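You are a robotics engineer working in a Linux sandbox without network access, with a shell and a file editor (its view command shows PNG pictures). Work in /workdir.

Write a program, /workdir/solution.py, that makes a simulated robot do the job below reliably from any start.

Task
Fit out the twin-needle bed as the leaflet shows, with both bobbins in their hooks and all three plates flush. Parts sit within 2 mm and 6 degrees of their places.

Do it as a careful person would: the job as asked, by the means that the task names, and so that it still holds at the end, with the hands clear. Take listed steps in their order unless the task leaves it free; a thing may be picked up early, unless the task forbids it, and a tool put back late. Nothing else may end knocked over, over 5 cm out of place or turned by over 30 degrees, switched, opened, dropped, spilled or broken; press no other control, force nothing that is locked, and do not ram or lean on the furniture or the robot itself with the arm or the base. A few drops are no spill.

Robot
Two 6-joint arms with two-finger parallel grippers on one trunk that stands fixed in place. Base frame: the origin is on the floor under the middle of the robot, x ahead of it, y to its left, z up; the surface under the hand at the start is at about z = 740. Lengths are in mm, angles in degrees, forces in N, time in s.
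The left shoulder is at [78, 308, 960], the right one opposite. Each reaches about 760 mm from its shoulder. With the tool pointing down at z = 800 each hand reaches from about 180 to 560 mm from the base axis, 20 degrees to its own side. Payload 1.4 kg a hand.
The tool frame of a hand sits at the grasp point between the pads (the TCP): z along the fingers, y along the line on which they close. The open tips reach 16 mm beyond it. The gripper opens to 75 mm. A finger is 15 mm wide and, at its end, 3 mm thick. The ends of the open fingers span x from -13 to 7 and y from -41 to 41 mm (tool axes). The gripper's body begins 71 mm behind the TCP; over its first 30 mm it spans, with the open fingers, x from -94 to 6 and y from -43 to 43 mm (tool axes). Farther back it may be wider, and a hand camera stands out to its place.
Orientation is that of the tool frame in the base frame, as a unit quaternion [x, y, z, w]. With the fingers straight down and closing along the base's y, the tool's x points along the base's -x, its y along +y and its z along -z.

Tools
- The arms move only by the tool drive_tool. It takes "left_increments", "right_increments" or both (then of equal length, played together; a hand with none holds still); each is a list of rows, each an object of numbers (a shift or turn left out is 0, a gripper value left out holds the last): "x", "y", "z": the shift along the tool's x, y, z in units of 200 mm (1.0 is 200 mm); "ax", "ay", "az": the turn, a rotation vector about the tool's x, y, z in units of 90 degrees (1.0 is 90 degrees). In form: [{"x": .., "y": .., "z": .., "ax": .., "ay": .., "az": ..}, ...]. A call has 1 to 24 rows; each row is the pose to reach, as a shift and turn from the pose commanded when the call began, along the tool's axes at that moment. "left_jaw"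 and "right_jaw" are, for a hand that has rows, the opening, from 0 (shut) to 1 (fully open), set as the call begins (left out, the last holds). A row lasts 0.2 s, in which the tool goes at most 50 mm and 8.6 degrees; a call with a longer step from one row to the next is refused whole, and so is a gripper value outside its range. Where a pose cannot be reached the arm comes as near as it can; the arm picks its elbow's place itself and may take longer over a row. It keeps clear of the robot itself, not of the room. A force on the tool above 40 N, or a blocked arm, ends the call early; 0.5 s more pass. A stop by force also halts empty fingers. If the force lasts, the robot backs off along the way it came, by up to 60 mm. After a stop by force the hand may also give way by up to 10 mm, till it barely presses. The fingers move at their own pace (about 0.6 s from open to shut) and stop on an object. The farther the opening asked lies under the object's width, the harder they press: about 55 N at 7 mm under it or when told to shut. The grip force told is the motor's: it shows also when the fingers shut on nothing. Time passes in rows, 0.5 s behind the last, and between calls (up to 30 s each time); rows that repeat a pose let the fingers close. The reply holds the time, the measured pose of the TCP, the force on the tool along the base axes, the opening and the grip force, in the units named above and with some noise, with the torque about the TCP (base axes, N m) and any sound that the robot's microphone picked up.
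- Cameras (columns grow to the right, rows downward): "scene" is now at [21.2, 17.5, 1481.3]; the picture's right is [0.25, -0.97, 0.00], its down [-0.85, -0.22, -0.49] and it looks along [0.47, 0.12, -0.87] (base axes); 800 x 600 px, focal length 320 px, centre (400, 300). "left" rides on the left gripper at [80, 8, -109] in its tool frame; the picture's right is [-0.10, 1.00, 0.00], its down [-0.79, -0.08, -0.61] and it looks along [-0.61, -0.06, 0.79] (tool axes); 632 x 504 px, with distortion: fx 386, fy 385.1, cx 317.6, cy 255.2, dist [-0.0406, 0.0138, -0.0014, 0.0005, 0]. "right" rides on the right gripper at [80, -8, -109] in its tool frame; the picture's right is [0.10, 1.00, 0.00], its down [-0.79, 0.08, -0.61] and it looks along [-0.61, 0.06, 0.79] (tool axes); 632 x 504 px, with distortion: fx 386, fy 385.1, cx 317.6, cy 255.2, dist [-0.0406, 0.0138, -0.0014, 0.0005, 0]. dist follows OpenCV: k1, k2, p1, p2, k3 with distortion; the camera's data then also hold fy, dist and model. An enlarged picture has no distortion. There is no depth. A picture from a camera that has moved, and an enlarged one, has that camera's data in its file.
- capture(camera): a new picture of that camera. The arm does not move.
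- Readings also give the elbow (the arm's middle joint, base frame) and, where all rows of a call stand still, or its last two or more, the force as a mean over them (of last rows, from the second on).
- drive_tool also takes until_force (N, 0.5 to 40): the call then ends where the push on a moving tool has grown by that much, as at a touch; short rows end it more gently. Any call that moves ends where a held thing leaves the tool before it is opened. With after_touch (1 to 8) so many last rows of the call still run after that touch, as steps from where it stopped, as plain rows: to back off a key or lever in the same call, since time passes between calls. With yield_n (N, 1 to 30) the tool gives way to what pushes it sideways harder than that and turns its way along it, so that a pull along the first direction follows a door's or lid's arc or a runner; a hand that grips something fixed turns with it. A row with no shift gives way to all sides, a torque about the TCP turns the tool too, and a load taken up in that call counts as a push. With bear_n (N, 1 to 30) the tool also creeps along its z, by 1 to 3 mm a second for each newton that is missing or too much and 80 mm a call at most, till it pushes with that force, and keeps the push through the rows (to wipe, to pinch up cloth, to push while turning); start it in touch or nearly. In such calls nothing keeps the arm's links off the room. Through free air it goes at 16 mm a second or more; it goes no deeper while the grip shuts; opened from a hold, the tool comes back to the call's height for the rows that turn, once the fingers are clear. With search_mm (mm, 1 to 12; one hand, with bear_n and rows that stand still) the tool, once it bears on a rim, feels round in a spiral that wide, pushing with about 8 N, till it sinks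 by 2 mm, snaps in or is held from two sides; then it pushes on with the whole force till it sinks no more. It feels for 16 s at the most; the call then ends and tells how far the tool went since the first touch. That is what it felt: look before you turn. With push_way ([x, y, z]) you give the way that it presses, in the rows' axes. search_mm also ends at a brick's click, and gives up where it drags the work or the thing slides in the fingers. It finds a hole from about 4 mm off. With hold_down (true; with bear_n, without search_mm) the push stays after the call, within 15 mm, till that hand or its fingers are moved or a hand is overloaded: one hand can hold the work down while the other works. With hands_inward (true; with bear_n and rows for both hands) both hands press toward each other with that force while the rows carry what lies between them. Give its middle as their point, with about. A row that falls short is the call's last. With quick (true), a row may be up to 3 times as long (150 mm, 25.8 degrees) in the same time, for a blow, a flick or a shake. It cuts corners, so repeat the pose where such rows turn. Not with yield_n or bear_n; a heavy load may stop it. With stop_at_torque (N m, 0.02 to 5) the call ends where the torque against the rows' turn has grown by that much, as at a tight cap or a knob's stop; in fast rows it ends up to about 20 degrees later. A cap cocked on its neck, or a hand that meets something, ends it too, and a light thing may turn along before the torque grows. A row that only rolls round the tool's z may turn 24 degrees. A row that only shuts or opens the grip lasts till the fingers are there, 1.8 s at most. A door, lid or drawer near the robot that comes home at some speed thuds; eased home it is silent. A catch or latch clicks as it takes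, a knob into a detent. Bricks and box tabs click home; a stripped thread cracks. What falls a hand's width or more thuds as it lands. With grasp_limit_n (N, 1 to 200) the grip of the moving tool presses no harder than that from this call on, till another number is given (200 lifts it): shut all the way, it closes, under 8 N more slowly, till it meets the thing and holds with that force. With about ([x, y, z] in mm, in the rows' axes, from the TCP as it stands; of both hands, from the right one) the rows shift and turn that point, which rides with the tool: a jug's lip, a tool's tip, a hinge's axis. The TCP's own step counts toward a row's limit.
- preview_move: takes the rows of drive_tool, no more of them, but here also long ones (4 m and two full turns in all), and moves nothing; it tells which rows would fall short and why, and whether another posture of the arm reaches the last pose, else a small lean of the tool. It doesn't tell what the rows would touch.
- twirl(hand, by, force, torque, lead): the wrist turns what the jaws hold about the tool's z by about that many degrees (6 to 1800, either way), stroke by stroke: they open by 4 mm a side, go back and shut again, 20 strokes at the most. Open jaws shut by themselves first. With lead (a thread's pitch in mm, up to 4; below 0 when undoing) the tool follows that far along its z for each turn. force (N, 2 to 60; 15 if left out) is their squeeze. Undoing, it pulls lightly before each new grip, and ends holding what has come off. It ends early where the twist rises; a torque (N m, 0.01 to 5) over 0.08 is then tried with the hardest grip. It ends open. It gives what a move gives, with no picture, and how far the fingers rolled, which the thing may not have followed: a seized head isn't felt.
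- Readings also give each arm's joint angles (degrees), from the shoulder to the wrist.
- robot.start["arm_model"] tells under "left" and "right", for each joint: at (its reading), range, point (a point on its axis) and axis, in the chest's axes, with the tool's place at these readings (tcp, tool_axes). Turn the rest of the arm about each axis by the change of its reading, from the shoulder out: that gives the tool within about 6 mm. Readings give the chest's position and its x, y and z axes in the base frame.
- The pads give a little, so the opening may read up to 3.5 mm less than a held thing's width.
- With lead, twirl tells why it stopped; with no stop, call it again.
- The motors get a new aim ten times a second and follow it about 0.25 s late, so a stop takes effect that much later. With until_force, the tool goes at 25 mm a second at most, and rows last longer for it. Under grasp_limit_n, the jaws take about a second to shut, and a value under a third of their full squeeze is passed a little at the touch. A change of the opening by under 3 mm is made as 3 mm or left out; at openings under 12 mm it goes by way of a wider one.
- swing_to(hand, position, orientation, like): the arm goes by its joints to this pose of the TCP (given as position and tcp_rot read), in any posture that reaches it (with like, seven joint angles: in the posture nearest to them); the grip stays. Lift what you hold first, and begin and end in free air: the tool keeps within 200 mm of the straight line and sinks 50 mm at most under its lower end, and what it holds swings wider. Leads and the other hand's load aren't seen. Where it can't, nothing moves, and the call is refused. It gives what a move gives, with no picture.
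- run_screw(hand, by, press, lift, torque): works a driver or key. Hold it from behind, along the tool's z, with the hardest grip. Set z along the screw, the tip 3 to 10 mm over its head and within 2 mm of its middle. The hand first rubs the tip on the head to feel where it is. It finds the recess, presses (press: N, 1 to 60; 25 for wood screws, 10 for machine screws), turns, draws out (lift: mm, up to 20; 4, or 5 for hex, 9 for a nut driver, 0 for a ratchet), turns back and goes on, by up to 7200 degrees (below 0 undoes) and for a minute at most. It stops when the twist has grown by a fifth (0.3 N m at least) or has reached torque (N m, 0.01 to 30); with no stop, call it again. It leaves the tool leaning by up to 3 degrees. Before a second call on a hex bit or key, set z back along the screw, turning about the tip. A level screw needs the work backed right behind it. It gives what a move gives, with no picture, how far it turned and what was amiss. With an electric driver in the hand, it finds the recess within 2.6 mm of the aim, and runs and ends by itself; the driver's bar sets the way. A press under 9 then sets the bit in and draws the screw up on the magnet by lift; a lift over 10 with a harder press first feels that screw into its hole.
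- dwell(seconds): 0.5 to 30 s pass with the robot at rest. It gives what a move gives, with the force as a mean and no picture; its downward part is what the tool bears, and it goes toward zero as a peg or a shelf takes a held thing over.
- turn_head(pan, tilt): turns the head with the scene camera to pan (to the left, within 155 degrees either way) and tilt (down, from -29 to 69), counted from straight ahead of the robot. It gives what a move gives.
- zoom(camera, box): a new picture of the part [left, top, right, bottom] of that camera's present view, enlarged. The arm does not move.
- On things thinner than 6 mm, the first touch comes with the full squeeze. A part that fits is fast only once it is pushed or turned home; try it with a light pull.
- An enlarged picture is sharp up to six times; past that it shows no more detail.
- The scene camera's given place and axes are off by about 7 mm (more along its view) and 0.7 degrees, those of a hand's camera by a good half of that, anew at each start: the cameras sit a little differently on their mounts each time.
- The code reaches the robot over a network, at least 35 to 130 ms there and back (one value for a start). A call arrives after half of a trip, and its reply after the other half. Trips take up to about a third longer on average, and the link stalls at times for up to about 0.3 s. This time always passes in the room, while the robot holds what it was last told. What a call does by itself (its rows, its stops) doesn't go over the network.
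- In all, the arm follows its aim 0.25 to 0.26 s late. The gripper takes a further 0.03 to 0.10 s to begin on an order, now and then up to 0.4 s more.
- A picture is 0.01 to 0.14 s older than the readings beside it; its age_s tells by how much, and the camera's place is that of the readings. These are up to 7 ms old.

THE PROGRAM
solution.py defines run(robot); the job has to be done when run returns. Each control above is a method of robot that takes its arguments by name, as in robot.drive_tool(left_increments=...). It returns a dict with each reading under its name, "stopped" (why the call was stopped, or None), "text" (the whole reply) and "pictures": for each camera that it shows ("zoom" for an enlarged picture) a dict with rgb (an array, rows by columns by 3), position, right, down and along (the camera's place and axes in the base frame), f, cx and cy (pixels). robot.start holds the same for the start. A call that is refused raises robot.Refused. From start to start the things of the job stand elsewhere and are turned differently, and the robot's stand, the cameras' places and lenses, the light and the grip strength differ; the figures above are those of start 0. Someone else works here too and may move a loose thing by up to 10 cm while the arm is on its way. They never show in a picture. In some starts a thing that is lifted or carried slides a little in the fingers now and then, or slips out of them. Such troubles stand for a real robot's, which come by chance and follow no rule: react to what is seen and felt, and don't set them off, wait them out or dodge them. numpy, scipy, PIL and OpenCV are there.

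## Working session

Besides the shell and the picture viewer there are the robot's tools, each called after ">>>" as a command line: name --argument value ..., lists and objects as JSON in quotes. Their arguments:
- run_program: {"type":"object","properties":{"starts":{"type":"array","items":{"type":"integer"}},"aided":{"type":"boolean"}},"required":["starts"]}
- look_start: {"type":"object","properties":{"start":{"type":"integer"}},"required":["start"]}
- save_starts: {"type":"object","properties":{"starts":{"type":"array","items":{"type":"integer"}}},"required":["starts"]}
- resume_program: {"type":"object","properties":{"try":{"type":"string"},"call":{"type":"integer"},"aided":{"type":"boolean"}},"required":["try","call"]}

Start 0 reads:
time: 0.0
left_position: [287.1, 424.5, 979.1]
left_tcp_rot: [-0.007, 1.0, 0.007, -0.011]
left_force: [1.0, -0.3, 0.4]
left_moment: [-0.02, 0.01, 0.02]
left_width: 75.0
left_gripper_force: 0.1
left_joint angles: [-24.1, 6.5, 0.0, 98.2, 76.2, 91.2, -23.3]
left_elbow: [105.0, 320.2, 1221.9]
right_position: [282.7, -176.7, 1022.9]
right_tcp_rot: [-0.005, 1.0, 0.011, 0.002]
right_force: [-0.4, -0.7, -0.4]
right_moment: [0.01, -0.01, 0.03]
right_width: 75.0
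right_gripper_force: 0.1
right_joint angles: [24.3, 4.8, 0.0, 89.7, 84.8, 89.0, 23.7]
right_elbow: [99.1, -283.2, 1222.9]
chest position: [0.2, 0.2, 960.1]
chest axes: [[1.0, 0.0, 0.0], [0.0, 1.0, 0.0], [0.0, 0.0, 1.0]]
head pan, tilt: [14.6, 61.0]
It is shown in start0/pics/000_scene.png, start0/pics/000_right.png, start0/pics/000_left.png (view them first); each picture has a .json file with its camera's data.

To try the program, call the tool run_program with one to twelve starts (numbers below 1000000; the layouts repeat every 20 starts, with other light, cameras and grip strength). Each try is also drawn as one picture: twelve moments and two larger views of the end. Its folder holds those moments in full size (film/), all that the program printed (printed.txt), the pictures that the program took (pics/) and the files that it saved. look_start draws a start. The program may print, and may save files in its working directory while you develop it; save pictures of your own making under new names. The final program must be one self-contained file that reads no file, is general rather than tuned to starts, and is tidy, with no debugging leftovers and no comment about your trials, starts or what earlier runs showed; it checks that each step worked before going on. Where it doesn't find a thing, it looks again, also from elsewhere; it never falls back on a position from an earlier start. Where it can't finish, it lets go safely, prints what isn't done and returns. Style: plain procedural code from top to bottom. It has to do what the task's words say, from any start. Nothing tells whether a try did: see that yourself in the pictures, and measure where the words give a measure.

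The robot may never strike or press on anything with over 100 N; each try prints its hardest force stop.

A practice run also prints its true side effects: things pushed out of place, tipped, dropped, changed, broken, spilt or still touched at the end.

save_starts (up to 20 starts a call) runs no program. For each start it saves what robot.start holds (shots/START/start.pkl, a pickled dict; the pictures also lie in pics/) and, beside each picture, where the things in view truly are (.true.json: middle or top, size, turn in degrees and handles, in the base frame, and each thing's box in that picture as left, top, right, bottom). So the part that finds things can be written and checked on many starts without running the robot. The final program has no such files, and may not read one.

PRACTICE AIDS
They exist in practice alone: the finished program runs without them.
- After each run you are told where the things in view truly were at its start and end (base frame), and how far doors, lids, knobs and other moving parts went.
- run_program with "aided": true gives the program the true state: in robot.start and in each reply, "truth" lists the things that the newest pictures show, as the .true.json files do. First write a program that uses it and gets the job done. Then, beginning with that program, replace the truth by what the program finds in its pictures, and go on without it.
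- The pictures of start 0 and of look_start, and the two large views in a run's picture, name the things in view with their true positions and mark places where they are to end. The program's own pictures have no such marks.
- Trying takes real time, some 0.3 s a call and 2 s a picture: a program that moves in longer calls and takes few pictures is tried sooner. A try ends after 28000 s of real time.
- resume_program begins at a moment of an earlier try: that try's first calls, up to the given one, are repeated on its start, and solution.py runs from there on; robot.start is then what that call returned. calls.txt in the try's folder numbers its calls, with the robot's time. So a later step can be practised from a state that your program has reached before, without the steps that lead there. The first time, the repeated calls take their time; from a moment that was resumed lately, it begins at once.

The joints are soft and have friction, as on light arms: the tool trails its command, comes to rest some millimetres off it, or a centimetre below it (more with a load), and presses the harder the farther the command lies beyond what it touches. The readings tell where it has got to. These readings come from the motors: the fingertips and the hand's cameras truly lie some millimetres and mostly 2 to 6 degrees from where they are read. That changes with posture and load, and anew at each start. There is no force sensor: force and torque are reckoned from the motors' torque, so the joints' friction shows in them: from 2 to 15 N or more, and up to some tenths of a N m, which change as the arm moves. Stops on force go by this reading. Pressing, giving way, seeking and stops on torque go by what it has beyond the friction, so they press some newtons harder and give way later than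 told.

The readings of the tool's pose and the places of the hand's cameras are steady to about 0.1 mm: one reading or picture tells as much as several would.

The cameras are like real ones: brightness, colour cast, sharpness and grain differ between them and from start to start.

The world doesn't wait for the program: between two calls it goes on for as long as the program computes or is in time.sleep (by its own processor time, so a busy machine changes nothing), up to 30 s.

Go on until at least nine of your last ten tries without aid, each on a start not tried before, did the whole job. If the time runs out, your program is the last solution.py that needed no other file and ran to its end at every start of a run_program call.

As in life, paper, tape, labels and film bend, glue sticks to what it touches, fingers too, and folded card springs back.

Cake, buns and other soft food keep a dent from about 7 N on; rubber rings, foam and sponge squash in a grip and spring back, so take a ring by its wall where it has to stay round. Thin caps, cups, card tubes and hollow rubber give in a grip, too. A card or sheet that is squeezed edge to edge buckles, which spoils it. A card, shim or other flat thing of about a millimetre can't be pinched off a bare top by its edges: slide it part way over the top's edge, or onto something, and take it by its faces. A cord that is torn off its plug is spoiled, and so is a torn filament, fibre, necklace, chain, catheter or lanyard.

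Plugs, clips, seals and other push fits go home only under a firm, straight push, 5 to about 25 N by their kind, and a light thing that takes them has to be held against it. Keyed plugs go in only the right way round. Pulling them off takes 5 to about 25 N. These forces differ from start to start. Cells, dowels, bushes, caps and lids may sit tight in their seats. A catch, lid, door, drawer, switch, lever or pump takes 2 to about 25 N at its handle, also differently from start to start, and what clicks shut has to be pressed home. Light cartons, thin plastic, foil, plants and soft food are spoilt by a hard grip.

```bash
cd /workdir; ls -laR . | head -50; cat start0/pics/*.json; nproc; free -g; python3 -c "import cv2,scipy,numpy;print(cv2.__version__,scipy.__version__,numpy.__version__)"
```

```text
.:
total 16
drwxr-xr-x  4 agent agent 4096 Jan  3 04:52 .
drwxr-xr-x 22 root  root  4096 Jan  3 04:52 ..
drwxr-xr-x  2 agent agent 4096 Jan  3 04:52 pics
drwxr-xr-x  3 agent agent 4096 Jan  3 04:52 start0

./pics:
total 8
drwxr-xr-x 2 agent agent 4096 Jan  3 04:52 .
drwxr-xr-x 4 agent agent 4096 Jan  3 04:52 ..

./start0:
total 12
drwxr-xr-x 3 agent agent 4096 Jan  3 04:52 .
drwxr-xr-x 4 agent agent 4096 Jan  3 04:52 ..
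drwxr-xr-x 2 agent agent 4096 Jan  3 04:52 pics

./start0/pics:
total 1464
drwxr-xr-x 2 agent agent   4096 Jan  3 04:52 .
drwxr-xr-x 3 agent agent   4096 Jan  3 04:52 ..
-rw-r--r-- 1 agent agent    274 Jan  1  1970 000_left.json
-rw-r--r-- 1 agent agent 361069 Jan  1  1970 000_left.png
-rw-r--r-- 1 agent agent    274 Jan  1  1970 000_right.json
-rw-r--r-- 1 agent agent 356904 Jan  1  1970 000_right.png
-rw-r--r-- 1 agent agent    191 Jan  1  1970 000_scene.json
-rw-r--r-- 1 agent agent 752657 Jan  1  1970 000_scene.png
{"position": [208.8, 429.0, 1090.2], "right": [0.0846, 0.9963, 0.0113], "down": [0.801, -0.0747, 0.594], "along": [0.5927, -0.0412, -0.8044], "f": 386.0, "cx": 317.6, "cy": 255.2, "fy": 385.1, "dist": [-0.0406, 0.0138, -0.0014, 0.0005, 0], "model": "radial", "age_s": 0.041}{"position": [202.4, -188.4, 1132.0], "right": [-0.1065, 0.9942, 0.0202], "down": [0.7837, 0.0714, 0.617], "along": [0.612, 0.0816, -0.7866], "f": 386.0, "cx": 317.6, "cy": 255.2, "fy": 385.1, "dist": [-0.0406, 0.0138, -0.0014, 0.0005, 0], "model": "radial", "age_s": 0.035}{"position": [21.2, 17.5, 1481.3], "right": [0.2528, -0.9675, 0.0], "down": [-0.846, -0.221, -0.4851], "along": [0.4694, 0.1226, -0.8744], "f": 319.8, "cx": 400.0, "cy": 300.0, "age_s": 0.03}2
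               total        used        free      shared  buff/cache   available
Mem:               3           0           3           0           0           3
Swap:              0           0           0
4.12.0 1.16.1 2.3.5
```

View /workdir/start0/pics/000_scene.png

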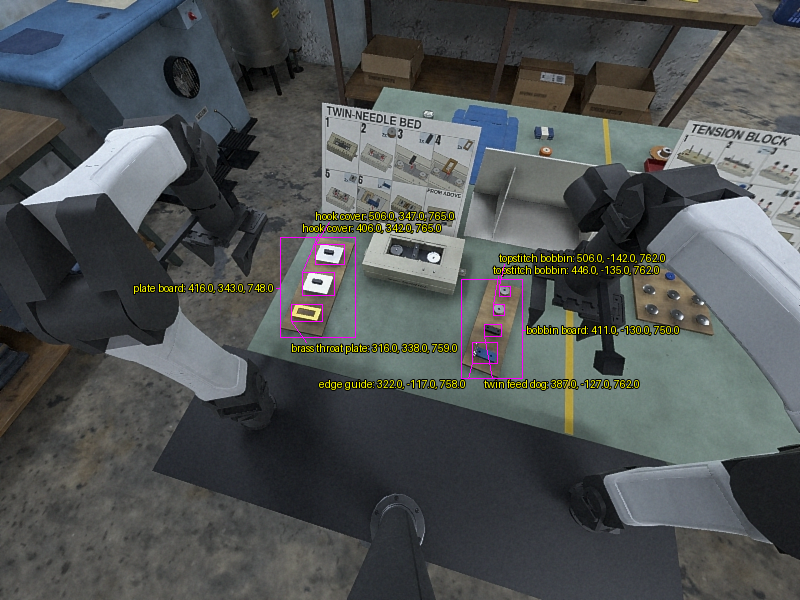

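View /workdir/start0/pics/000_right.png

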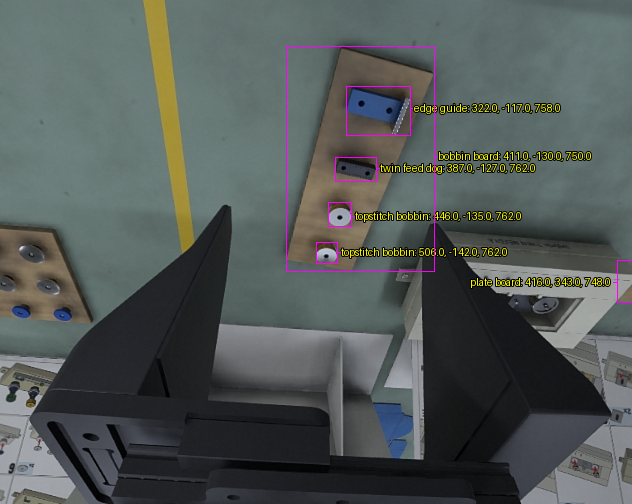

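View /workdir/start0/pics/000_left.png

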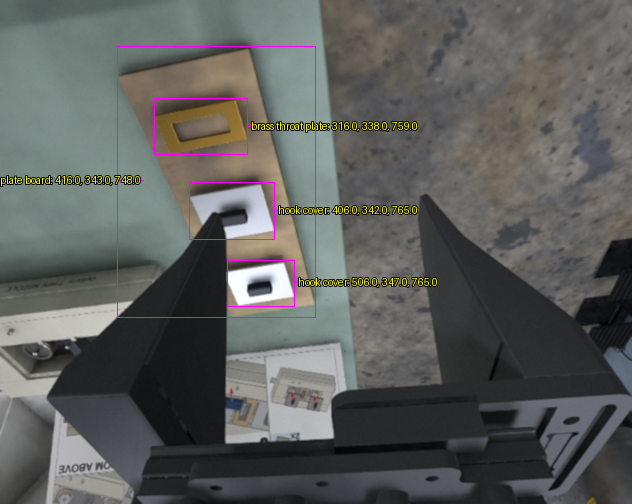

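>>> save_starts --starts '[0,1,2,3,4,5,6,7,8,9,10,11,12,13,14,15,16,17,18,19]'

```text
shots/0: start.pkl, pics/000_scene.true.json, pics/000_right.true.json, pics/000_left.true.json
shots/1: start.pkl, pics/000_scene.true.json, pics/000_right.true.json, pics/000_left.true.json
shots/2: start.pkl, pics/000_scene.true.json, pics/000_right.true.json, pics/000_left.true.json
shots/3: start.pkl, pics/000_scene.true.json, pics/000_right.true.json, pics/000_left.true.json
shots/4: start.pkl, pics/000_scene.true.json, pics/000_right.true.json, pics/000_left.true.json
shots/5: start.pkl, pics/000_scene.true.json, pics/000_right.true.json, pics/000_left.true.json
shots/6: start.pkl, pics/000_scene.true.json, pics/000_right.true.json, pics/000_left.true.json
shots/7: start.pkl, pics/000_scene.true.json, pics/000_right.true.json, pics/000_left.true.json
shots/8: start.pkl, pics/000_scene.true.json, pics/000_right.true.json, pics/000_left.true.json
shots/9: start.pkl, pics/000_scene.true.json, pics/000_right.true.json, pics/000_left.true.json
shots/10: start.pkl, pics/000_scene.true.json, pics/000_right.true.json, pics/000_left.true.json
shots/11: start.pkl, pics/000_scene.true.json, pics/000_right.true.json, pics/000_left.true.json
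shots/12: start.pkl, pics/000_scene.true.json, pics/000_right.true.json, pics/000_left.true.json
shots/13: start.pkl, pics/000_scene.true.json, pics/000_right.true.json, pics/000_left.true.json
shots/14: start.pkl, pics/000_scene.true.json, pics/000_right.true.json, pics/000_left.true.json
shots/15: start.pkl, pics/000_scene.true.json, pics/000_right.true.json, pics/000_left.true.json
shots/16: start.pkl, pics/000_scene.true.json, pics/000_right.true.json, pics/000_left.true.json
shots/17: start.pkl, pics/000_scene.true.json, pics/000_right.true.json, pics/000_left.true.json
shots/18: start.pkl, pics/000_scene.true.json, pics/000_right.true.json, pics/000_left.true.json
shots/19: start.pkl, pics/000_scene.true.json, pics/000_right.true.json, pics/000_left.true.json
```

```bash
cd /workdir; cat > solution.py <<'EOF'
import pickle
def run(robot):
    s=robot.start
    print({k:v for k,v in s.items() if k!='pictures'})
    for box in ([315,95,485,225],[320,110,400,170],[395,115,475,175],[320,165,400,225],[395,170,475,230],[355,215,475,305],[270,230,400,340],[440,270,570,380]):
        r=robot.zoom(camera="scene",box=box)
        print(r['text'])
        print({k:(v if k!='rgb' else v.shape) for k,v in r['pictures']['zoom'].items()})
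EOF
```

```text
(no output)
```

>>> run_program --starts '[0]' --aided true

```text
start 0: the program ran to its end; ended at 1 s after 8 calls; force stops 0; side effects: none; picture: runs/002_start0/film.png
truly, at the start (base frame, mm): topstitch bobbin middle [446.0, -135.0, 762.0], turned -98.0 degrees; hook cover middle [406.0, 342.0, 765.0], turned 3.0 degrees; topstitch bobbin middle [506.0, -142.0, 762.0], turned -98.0 degrees; hook cover middle [506.0, 347.0, 765.0], turned 3.0 degrees; twin feed dog middle [387.0, -127.0, 762.0], turned -8.0 degrees; brass throat plate middle [316.0, 338.0, 759.0], turned 3.0 degrees; edge guide middle [322.0, -117.0, 758.0], turned -98.0 degrees; plate board middle [416.0, 343.0, 748.0], turned -87.0 degrees; bobbin board middle [411.0, -130.0, 750.0], turned -98.0 degrees
truly, at the end (base frame, mm): topstitch bobbin middle [446.0, -135.0, 762.0], turned -98.0 degrees; hook cover middle [406.0, 342.0, 765.0], turned 3.0 degrees; topstitch bobbin middle [506.0, -142.0, 762.0], turned -98.0 degrees; hook cover middle [506.0, 347.0, 765.0], turned 3.0 degrees; twin feed dog middle [387.0, -127.0, 762.0], turned -8.0 degrees; brass throat plate middle [316.0, 338.0, 759.0], turned 3.0 degrees; edge guide middle [322.0, -117.0, 758.0], turned -98.0 degrees; plate board middle [416.0, 343.0, 748.0], turned -87.0 degrees; bobbin board middle [411.0, -130.0, 750.0], turned -98.0 degrees
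96, -0.0032], [-0.0097, 0.9997, 0.0203], [0.003, 0.0203, -0.9998]]}}}
4.62 times; it has an f, cx and cy of its own
{'position': array([  21.2,   17.5, 1481.3]), 'right': array([ 0.2528, -0.9675,  0.    ]), 'down': array([-0.846 , -0.221 , -0.4851]), 'along': array([ 0.4694,  0.1226, -0.8744]), 'f': 1476.2, 'cx': 400.0, 'cy': 946.2, 'age_s': 0.034, 'rgb': (600, 800, 3)}
10.00 times; it has an f, cx and cy of its own
{'position': array([  21.2,   17.5, 1481.3]), 'right': array([ 0.2528, -0.9675,  0.    ]), 'down': array([-0.846 , -0.221 , -0.4851]), 'along': array([ 0.4694,  0.1226, -0.8744]), 'f': 3198.4, 'cx': 800.0, 'cy': 1900.0, 'age_s': 0.037, 'rgb': (600, 800, 3)}
10.00 times; it has an f, cx and cy of its own
{'position': array([  21.2,   17.5, 1481.3]), 'right': array([ 0.2528, -0.9675,  0.    ]), 'down': array([-0.846 , -0.221 , -0.4851]), 'along': array([ 0.4694,  0.1226, -0.8744]), 'f': 3198.4, 'cx': 50.0, 'cy': 1850.0, 'age_s': 0.04, 'rgb': (600, 800, 3)}
10.00 times; it has an f, cx and cy of its own
{'position': array([  21.2,   17.5, 1481.3]), 'right': array([ 0.2528, -0.9675,  0.    ]), 'down': array([-0.846 , -0.221 , -0.4851]), 'along': array([ 0.4694,  0.1226, -0.8744]), 'f': 3198.4, 'cx': 800.0, 'cy': 1350.0, 'age_s': 0.034, 'rgb': (600, 800, 3)}
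10.00 times; it has an f, cx and cy of its own
{'position': array([  21.2,   17.5, 1481.3]), 'right': array([ 0.2528, -0.9675,  0.    ]), 'down': array([-0.846 , -0.221 , -0.4851]), 'along': array([ 0.4694,  0.1226, -0.8744]), 'f': 3198.4, 'cx': 50.0, 'cy': 1300.0, 'age_s': 0.037, 'rgb': (600, 800, 3)}
6.67 times; it has an f, cx and cy of its own
{'position': array([  21.2,   17.5, 1481.3]), 'right': array([ 0.2528, -0.9675,  0.    ]), 'down': array([-0.846 , -0.221 , -0.4851]), 'along': array([ 0.4694,  0.1226, -0.8744]), 'f': 2132.3, 'cx': 300.0, 'cy': 566.7, 'age_s': 0.051, 'rgb': (600, 800, 3)}
5.46 times; it has an f, cx and cy of its own
{'position': array([  21.2,   17.5, 1481.3]), 'right': array([ 0.2528, -0.9675,  0.    ]), 'down': array([-0.846 , -0.221 , -0.4851]), 'along': array([ 0.4694,  0.1226, -0.8744]), 'f': 1744.6, 'cx': 754.5, 'cy': 381.8, 'age_s': 0.054, 'rgb': (600, 800, 3)}
5.46 times; it has an f, cx and cy of its own
{'position': array([  21.2,   17.5, 1481.3]), 'right': array([ 0.2528, -0.9675,  0.    ]), 'down': array([-0.846 , -0.221 , -0.4851]), 'along': array([ 0.4694,  0.1226, -0.8744]), 'f': 1744.6, 'cx': -172.7, 'cy': 163.6, 'age_s': 0.024, 'rgb': (600, 800, 3)}
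```

```bash
cd /workdir; ls -R runs | head -50; cat runs/002_start0/printed.txt | head -5; cat runs/002_start0/calls.txt; cat shots/0/pics/000_scene.true.json
```

```text
runs:
002_start0

runs/002_start0:
calls.txt
film
film.png
pics
printed.txt
solution.py

runs/002_start0/film:
00_0s.png
01_0s.png
02_0s.png
03_0s.png
04_0s.png
05_0s.png
06_1s.png
07_1s.png
08_1s.png
09_1s.png
10_1s.png
11_1s.png

runs/002_start0/pics:
000_left.json
000_left.png
000_right.json
000_right.png
000_scene.json
000_scene.png
001_zoom.json
001_zoom.png
002_zoom.json
002_zoom.png
003_zoom.json
003_zoom.png
004_zoom.json
004_zoom.png
005_zoom.json
005_zoom.png
006_zoom.json
006_zoom.png
007_zoom.json
007_zoom.png
008_zoom.json
008_zoom.png
{'stopped': None, 'text': 'time: 0.0\nleft_position: [287.1, 424.5, 979.1]\nleft_tcp_rot: [-0.007, 1.0, 0.007, -0.011]\nleft_force: [1.0, -0.3, 0.4]\nleft_moment: [-0.02, 0.01, 0.02]\nleft_width: 75.0\nleft_gripper_force: 0.1\nleft_joint angles: [-24.1, 6.5, 0.0, 98.2, 76.2, 91.2, -23.3]\nleft_elbow: [105.0, 320.2, 1221.9]\nright_position: [282.7, -176.7, 1022.9]\nright_tcp_rot: [-0.005, 1.0, 0.011, 0.002]\nright_force: [-0.4, -0.7, -0.4]\nright_moment: [0.01, -0.01, 0.03]\nright_width: 75.0\nright_gripper_force: 0.1\nright_joint angles: [24.3, 4.8, 0.0, 89.7, 84.8, 89.0, 23.7]\nright_elbow: [99.1, -283.2, 1222.9]\nchest position: [0.2, 0.2, 960.1]\nchest axes: [[1.0, 0.0, 0.0], [0.0, 1.0, 0.0], [0.0, 0.0, 1.0]]\nhead pan, tilt: [14.6, 61.0]', 'time': 0.0, 'left_position': [287.1, 424.5, 979.1], 'left_tcp_rot': [-0.007, 1.0, 0.007, -0.011], 'left_force': [1.0, -0.3, 0.4], 'left_moment': [-0.02, 0.01, 0.02], 'left_width': 75.0, 'left_gripper_force': 0.1, 'left_joint angles': [-24.1, 6.5, 0.0, 98.2, 76.2, 91.2, -23.3], 'left_elbow': [105.0, 320.2, 1221.9], 'right_position':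 [282.7, -176.7, 1022.9], 'right_tcp_rot': [-0.005, 1.0, 0.011, 0.002], 'right_force': [-0.4, -0.7, -0.4], 'right_moment': [0.01, -0.01, 0.03], 'right_width': 75.0, 'right_gripper_force': 0.1, 'right_joint angles': [24.3, 4.8, 0.0, 89.7, 84.8, 89.0, 23.7], 'right_elbow': [99.1, -283.2, 1222.9], 'chest position': [0.2, 0.2, 960.1], 'chest axes': [[1.0, 0.0, 0.0], [0.0, 1.0, 0.0], [0.0, 0.0, 1.0]], 'head pan, tilt': [14.6, 61.0], 'truth': [{'name': 'topstitch bobbin', 'centre': [446.0, -135.0, 762.0], 'size': [26.0, 26.0, 11.0], 'yaw': -98.0, 'tilt': 0, 'foot_top_z': [757.0, 768.0]}, {'name': 'hook cover', 'centre': [406.0, 342.0, 765.0], 'size': [56.0, 70.0, 16.0], 'yaw': 3.0, 'tilt': 0, 'foot_top_z': [757.0, 773.0]}, {'name': 'topstitch bobbin', 'centre': [506.0, -142.0, 762.0], 'size': [26.0, 26.0, 11.0], 'yaw': -98.0, 'tilt': 0, 'foot_top_z': [757.0, 768.0]}, {'name': 'hook cover', 'centre': [506.0, 347.0, 765.0], 'size': [56.0, 70.0, 16.0], 'yaw': 3.0, 'tilt': 0, 'foot_top_z': [757.0, 773.0]}, {'name': 'twin feed dog', 'centre': [387.0, -127.0, 762.0], 'size': [14.0, 40.0, 10.0], 'yaw': -8.0, 'tilt': 0, 'foot_top_z': [757.0, 766.0]}, {'name': 'brass throat plate', 'centre': [316.0, 338.0, 759.0], 'size': [34.0, 70.0, 4.0], 'yaw': 3.0, 'tilt': 0, 'foot_top_z': [757.0, 761.0]}, {'name': 'edge guide', 'centre': [322.0, -117.0, 758.0], 'size': [53.0, 36.0, 18.0], 'yaw': -98.0, 'tilt': 0, 'foot_top_z': [749.0, 767.0]}, {'name': 'plate board', 'centre': [416.0, 343.0, 748.0], 'size': [110.0, 300.0, 17.0], 'yaw': -87.0, 'tilt': 0, 'foot_top_z': [740.0, 757.0]}, {'name': 'bobbin board', 'centre': [411.0, -130.0, 750.0], 'size': [90.0, 260.0, 20.0], 'yaw': -98.0, 'tilt': 0, 'foot_top_z': [740.0, 760.0]}], 'arm_model': {'left': {'at': [-24.14, 6.49, 0.0, 98.19, 76.18, 91.19, -23.35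], 'range': [[-148.0, 173.0], [-88.0, 118.0], [0.0, 0.0], [2.0, 175.0], [-88.0, 88.0], [2.0, 178.0], [-118.0, 118.0]], 'point': [[60.0, 300.0, -40.9], [78.3, 308.2, 0.0], [78.3, 308.2, 0.0], [105.5, 320.4, 262.3], [335.6, 423.5, 258.3], [370.6, 439.2, 183.7], [333.8, 423.5, 149.0]], 'axis': [[0.0, 0.0, -1.0], [-0.409, 0.9125, 0.0], [0.0, 0.0, 0.0], [-0.409, 0.9125, 0.0], [-0.409, 0.9125, 0.0], [0.9124, 0.4089, -0.0151], [0.0223, -0.0128, 0.9997]], 'slides': [False, False, False, False, False, False, False], 'tcp': [286.9, 424.6, 19.0], 'tool_axes': [[-0.9997, -0.0138, 0.0221], [-0.0135, 0.9998, 0.0131], [-0.0223, 0.0128, -0.9997]]}, 'right': {'at': [24.28, 4.85, 0.0, 89.72, 84.79, 89.01, 23.73], 'range': [[-148.0, 173.0], [-88.0, 118.0], [0.0, 0.0], [2.0, 175.0], [-88.0, 88.0], [2.0, 178.0], [-118.0, 118.0]], 'point': [[60.0, -300.0, -40.9], [78.2, -291.8, 0.0], [78.2, -291.8, 0.0], [98.6, -282.6, 263.1], [325.5, -180.2, 303.3], [362.3, -163.6, 229.8], [326.4, -179.2, 194.1]], 'axis': [[0.0, 0.0, 1.0], [-0.4112, 0.9115, 0.0], [0.0, 0.0, 0.0], [-0.4112, 0.9115, 0.0], [-0.4112, 0.9115, 0.0], [-0.9115, -0.4112, -0.0111], [0.003, 0.0203, -0.9998]], 'slides': [False, False, False, False, False, False, False], 'tcp': [282.8, -176.9, 62.9], 'tool_axes': [[-1.0, -0.0096, -0.0032], [-0.0097, 0.9997, 0.0203], [0.003, 0.0203, -0.9998]]}}}
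4.62 times; it has an f, cx and cy of its own
{'position': array([  21.2,   17.5, 1481.3]), 'right': array([ 0.2528, -0.9675,  0.    ]), 'down': array([-0.846 , -0.221 , -0.4851]), 'along': array([ 0.4694,  0.1226, -0.8744]), 'f': 1476.2, 'cx': 400.0, 'cy': 946.2, 'age_s': 0.034, 'rgb': (600, 800, 3)}
10.00 times; it has an f, cx and cy of its own
{'position': array([  21.2,   17.5, 1481.3]), 'right': array([ 0.2528, -0.9675,  0.    ]), 'down': array([-0.846 , -0.221 , -0.4851]), 'along': array([ 0.4694,  0.1226, -0.8744]), 'f': 3198.4, 'cx': 800.0, 'cy': 1900.0, 'age_s': 0.037, 'rgb': (600, 800, 3)}
1 0.1 s zoom
2 0.1 s zoom
3 0.2 s zoom
4 0.3 s zoom
5 0.3 s zoom
6 0.4 s zoom
7 0.5 s zoom
8 0.6 s zoom
{"time_s": 0.0, "things": [{"name": "topstitch bobbin", "centre": [446.0, -135.0, 762.0], "size": [26.0, 26.0, 11.0], "yaw": -98.0, "tilt": 0, "foot_top_z": [757.0, 768.0], "box": [493, 304, 504, 315]}, {"name": "hook cover", "centre": [406.0, 342.0, 765.0], "size": [56.0, 70.0, 16.0], "yaw": 3.0, "tilt": 0, "foot_top_z": [757.0, 773.0], "box": [302, 272, 334, 295]}, {"name": "topstitch bobbin", "centre": [506.0, -142.0, 762.0], "size": [26.0, 26.0, 11.0], "yaw": -98.0, "tilt": 0, "foot_top_z": [757.0, 768.0], "box": [499, 286, 510, 296]}, {"name": "hook cover", "centre": [506.0, 347.0, 765.0], "size": [56.0, 70.0, 16.0], "yaw": 3.0, "tilt": 0, "foot_top_z": [757.0, 773.0], "box": [315, 244, 344, 264]}, {"name": "twin feed dog", "centre": [387.0, -127.0, 762.0], "size": [14.0, 40.0, 10.0], "yaw": -8.0, "tilt": 0, "foot_top_z": [757.0, 766.0], "box": [484, 324, 501, 336]}, {"name": "brass throat plate", "centre": [316.0, 338.0, 759.0], "size": [34.0, 70.0, 4.0], "yaw": 3.0, "tilt": 0, "foot_top_z": [757.0, 761.0], "box": [291, 304, 322, 321]}, {"name": "edge guide", "centre":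 [322.0, -117.0, 758.0], "size": [53.0, 36.0, 18.0], "yaw": -98.0, "tilt": 0, "foot_top_z": [749.0, 767.0], "box": [472, 342, 497, 363]}, {"name": "plate board", "centre": [416.0, 343.0, 748.0], "size": [110.0, 300.0, 17.0], "yaw": -87.0, "tilt": 0, "foot_top_z": [740.0, 757.0], "box": [280, 237, 355, 337]}, {"name": "bobbin board", "centre": [411.0, -130.0, 750.0], "size": [90.0, 260.0, 20.0], "yaw": -98.0, "tilt": 0, "foot_top_z": [740.0, 760.0], "box": [461, 279, 522, 378]}]}
```

View /workdir/runs/002_start0/film.png

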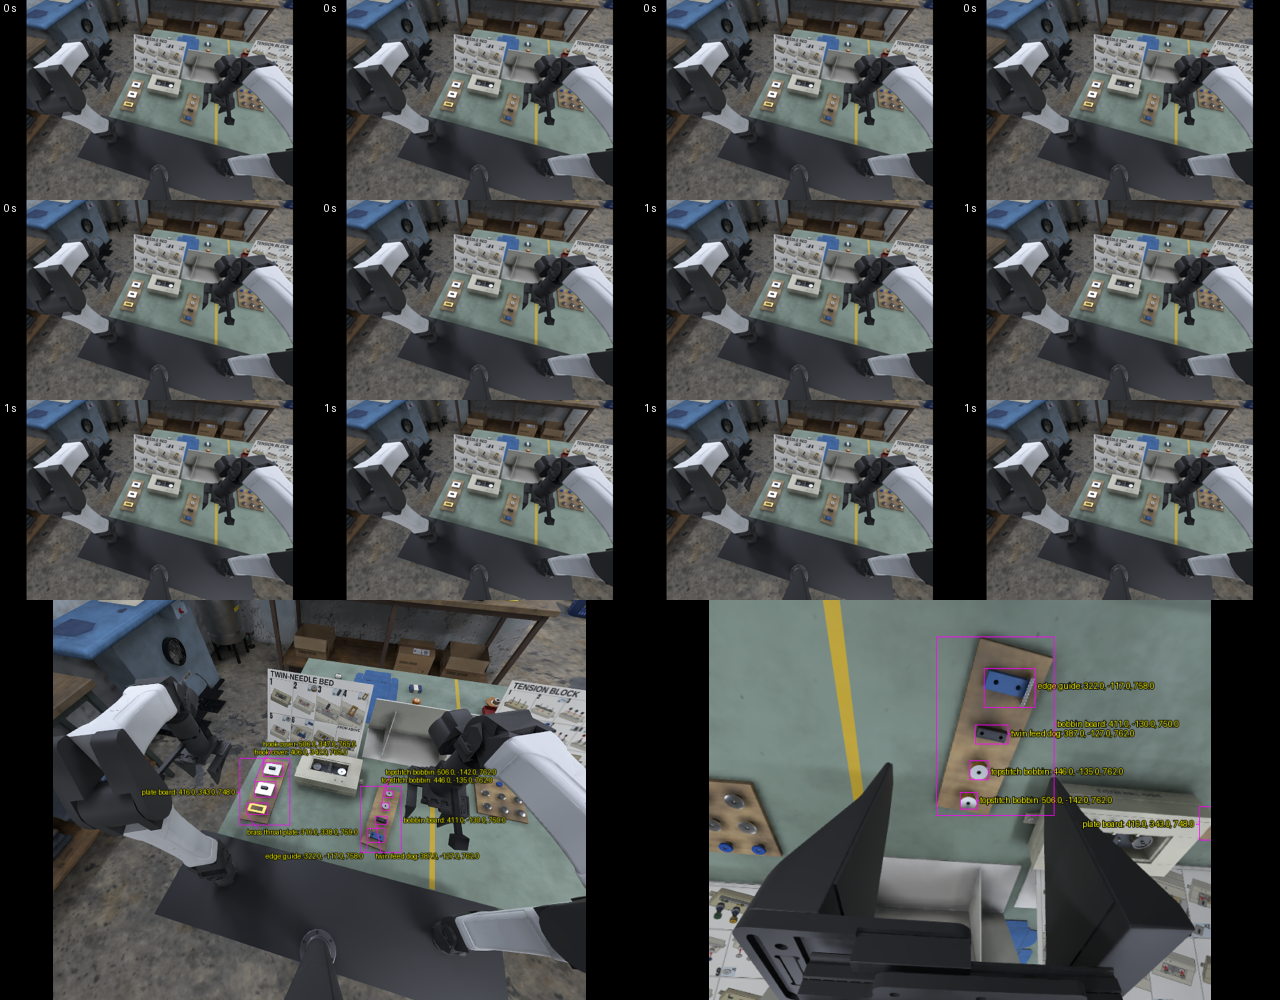

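View /workdir/runs/002_start0/pics/001_zoom.png

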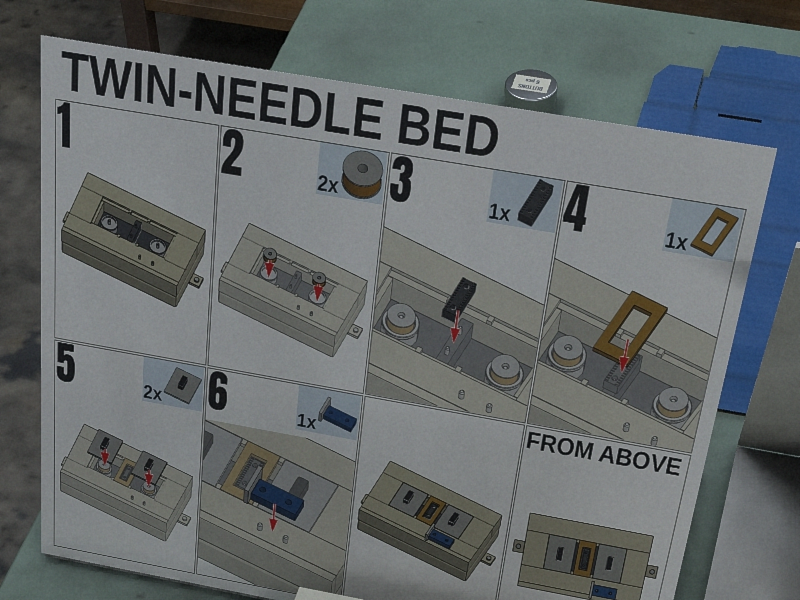

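```bash
cd /workdir; mkdir -p tmp; python3 -c "
import cv2,numpy as np
I=[cv2.imread(f'runs/002_start0/pics/00{i}_zoom.png') for i in range(2,9)]
cv2.imwrite('tmp/a.png',np.vstack([np.hstack(I[:2]),np.hstack(I[2:4])]))
cv2.imwrite('tmp/b.png',np.hstack(I[5:7]))
"
```

```text
(no output)
```

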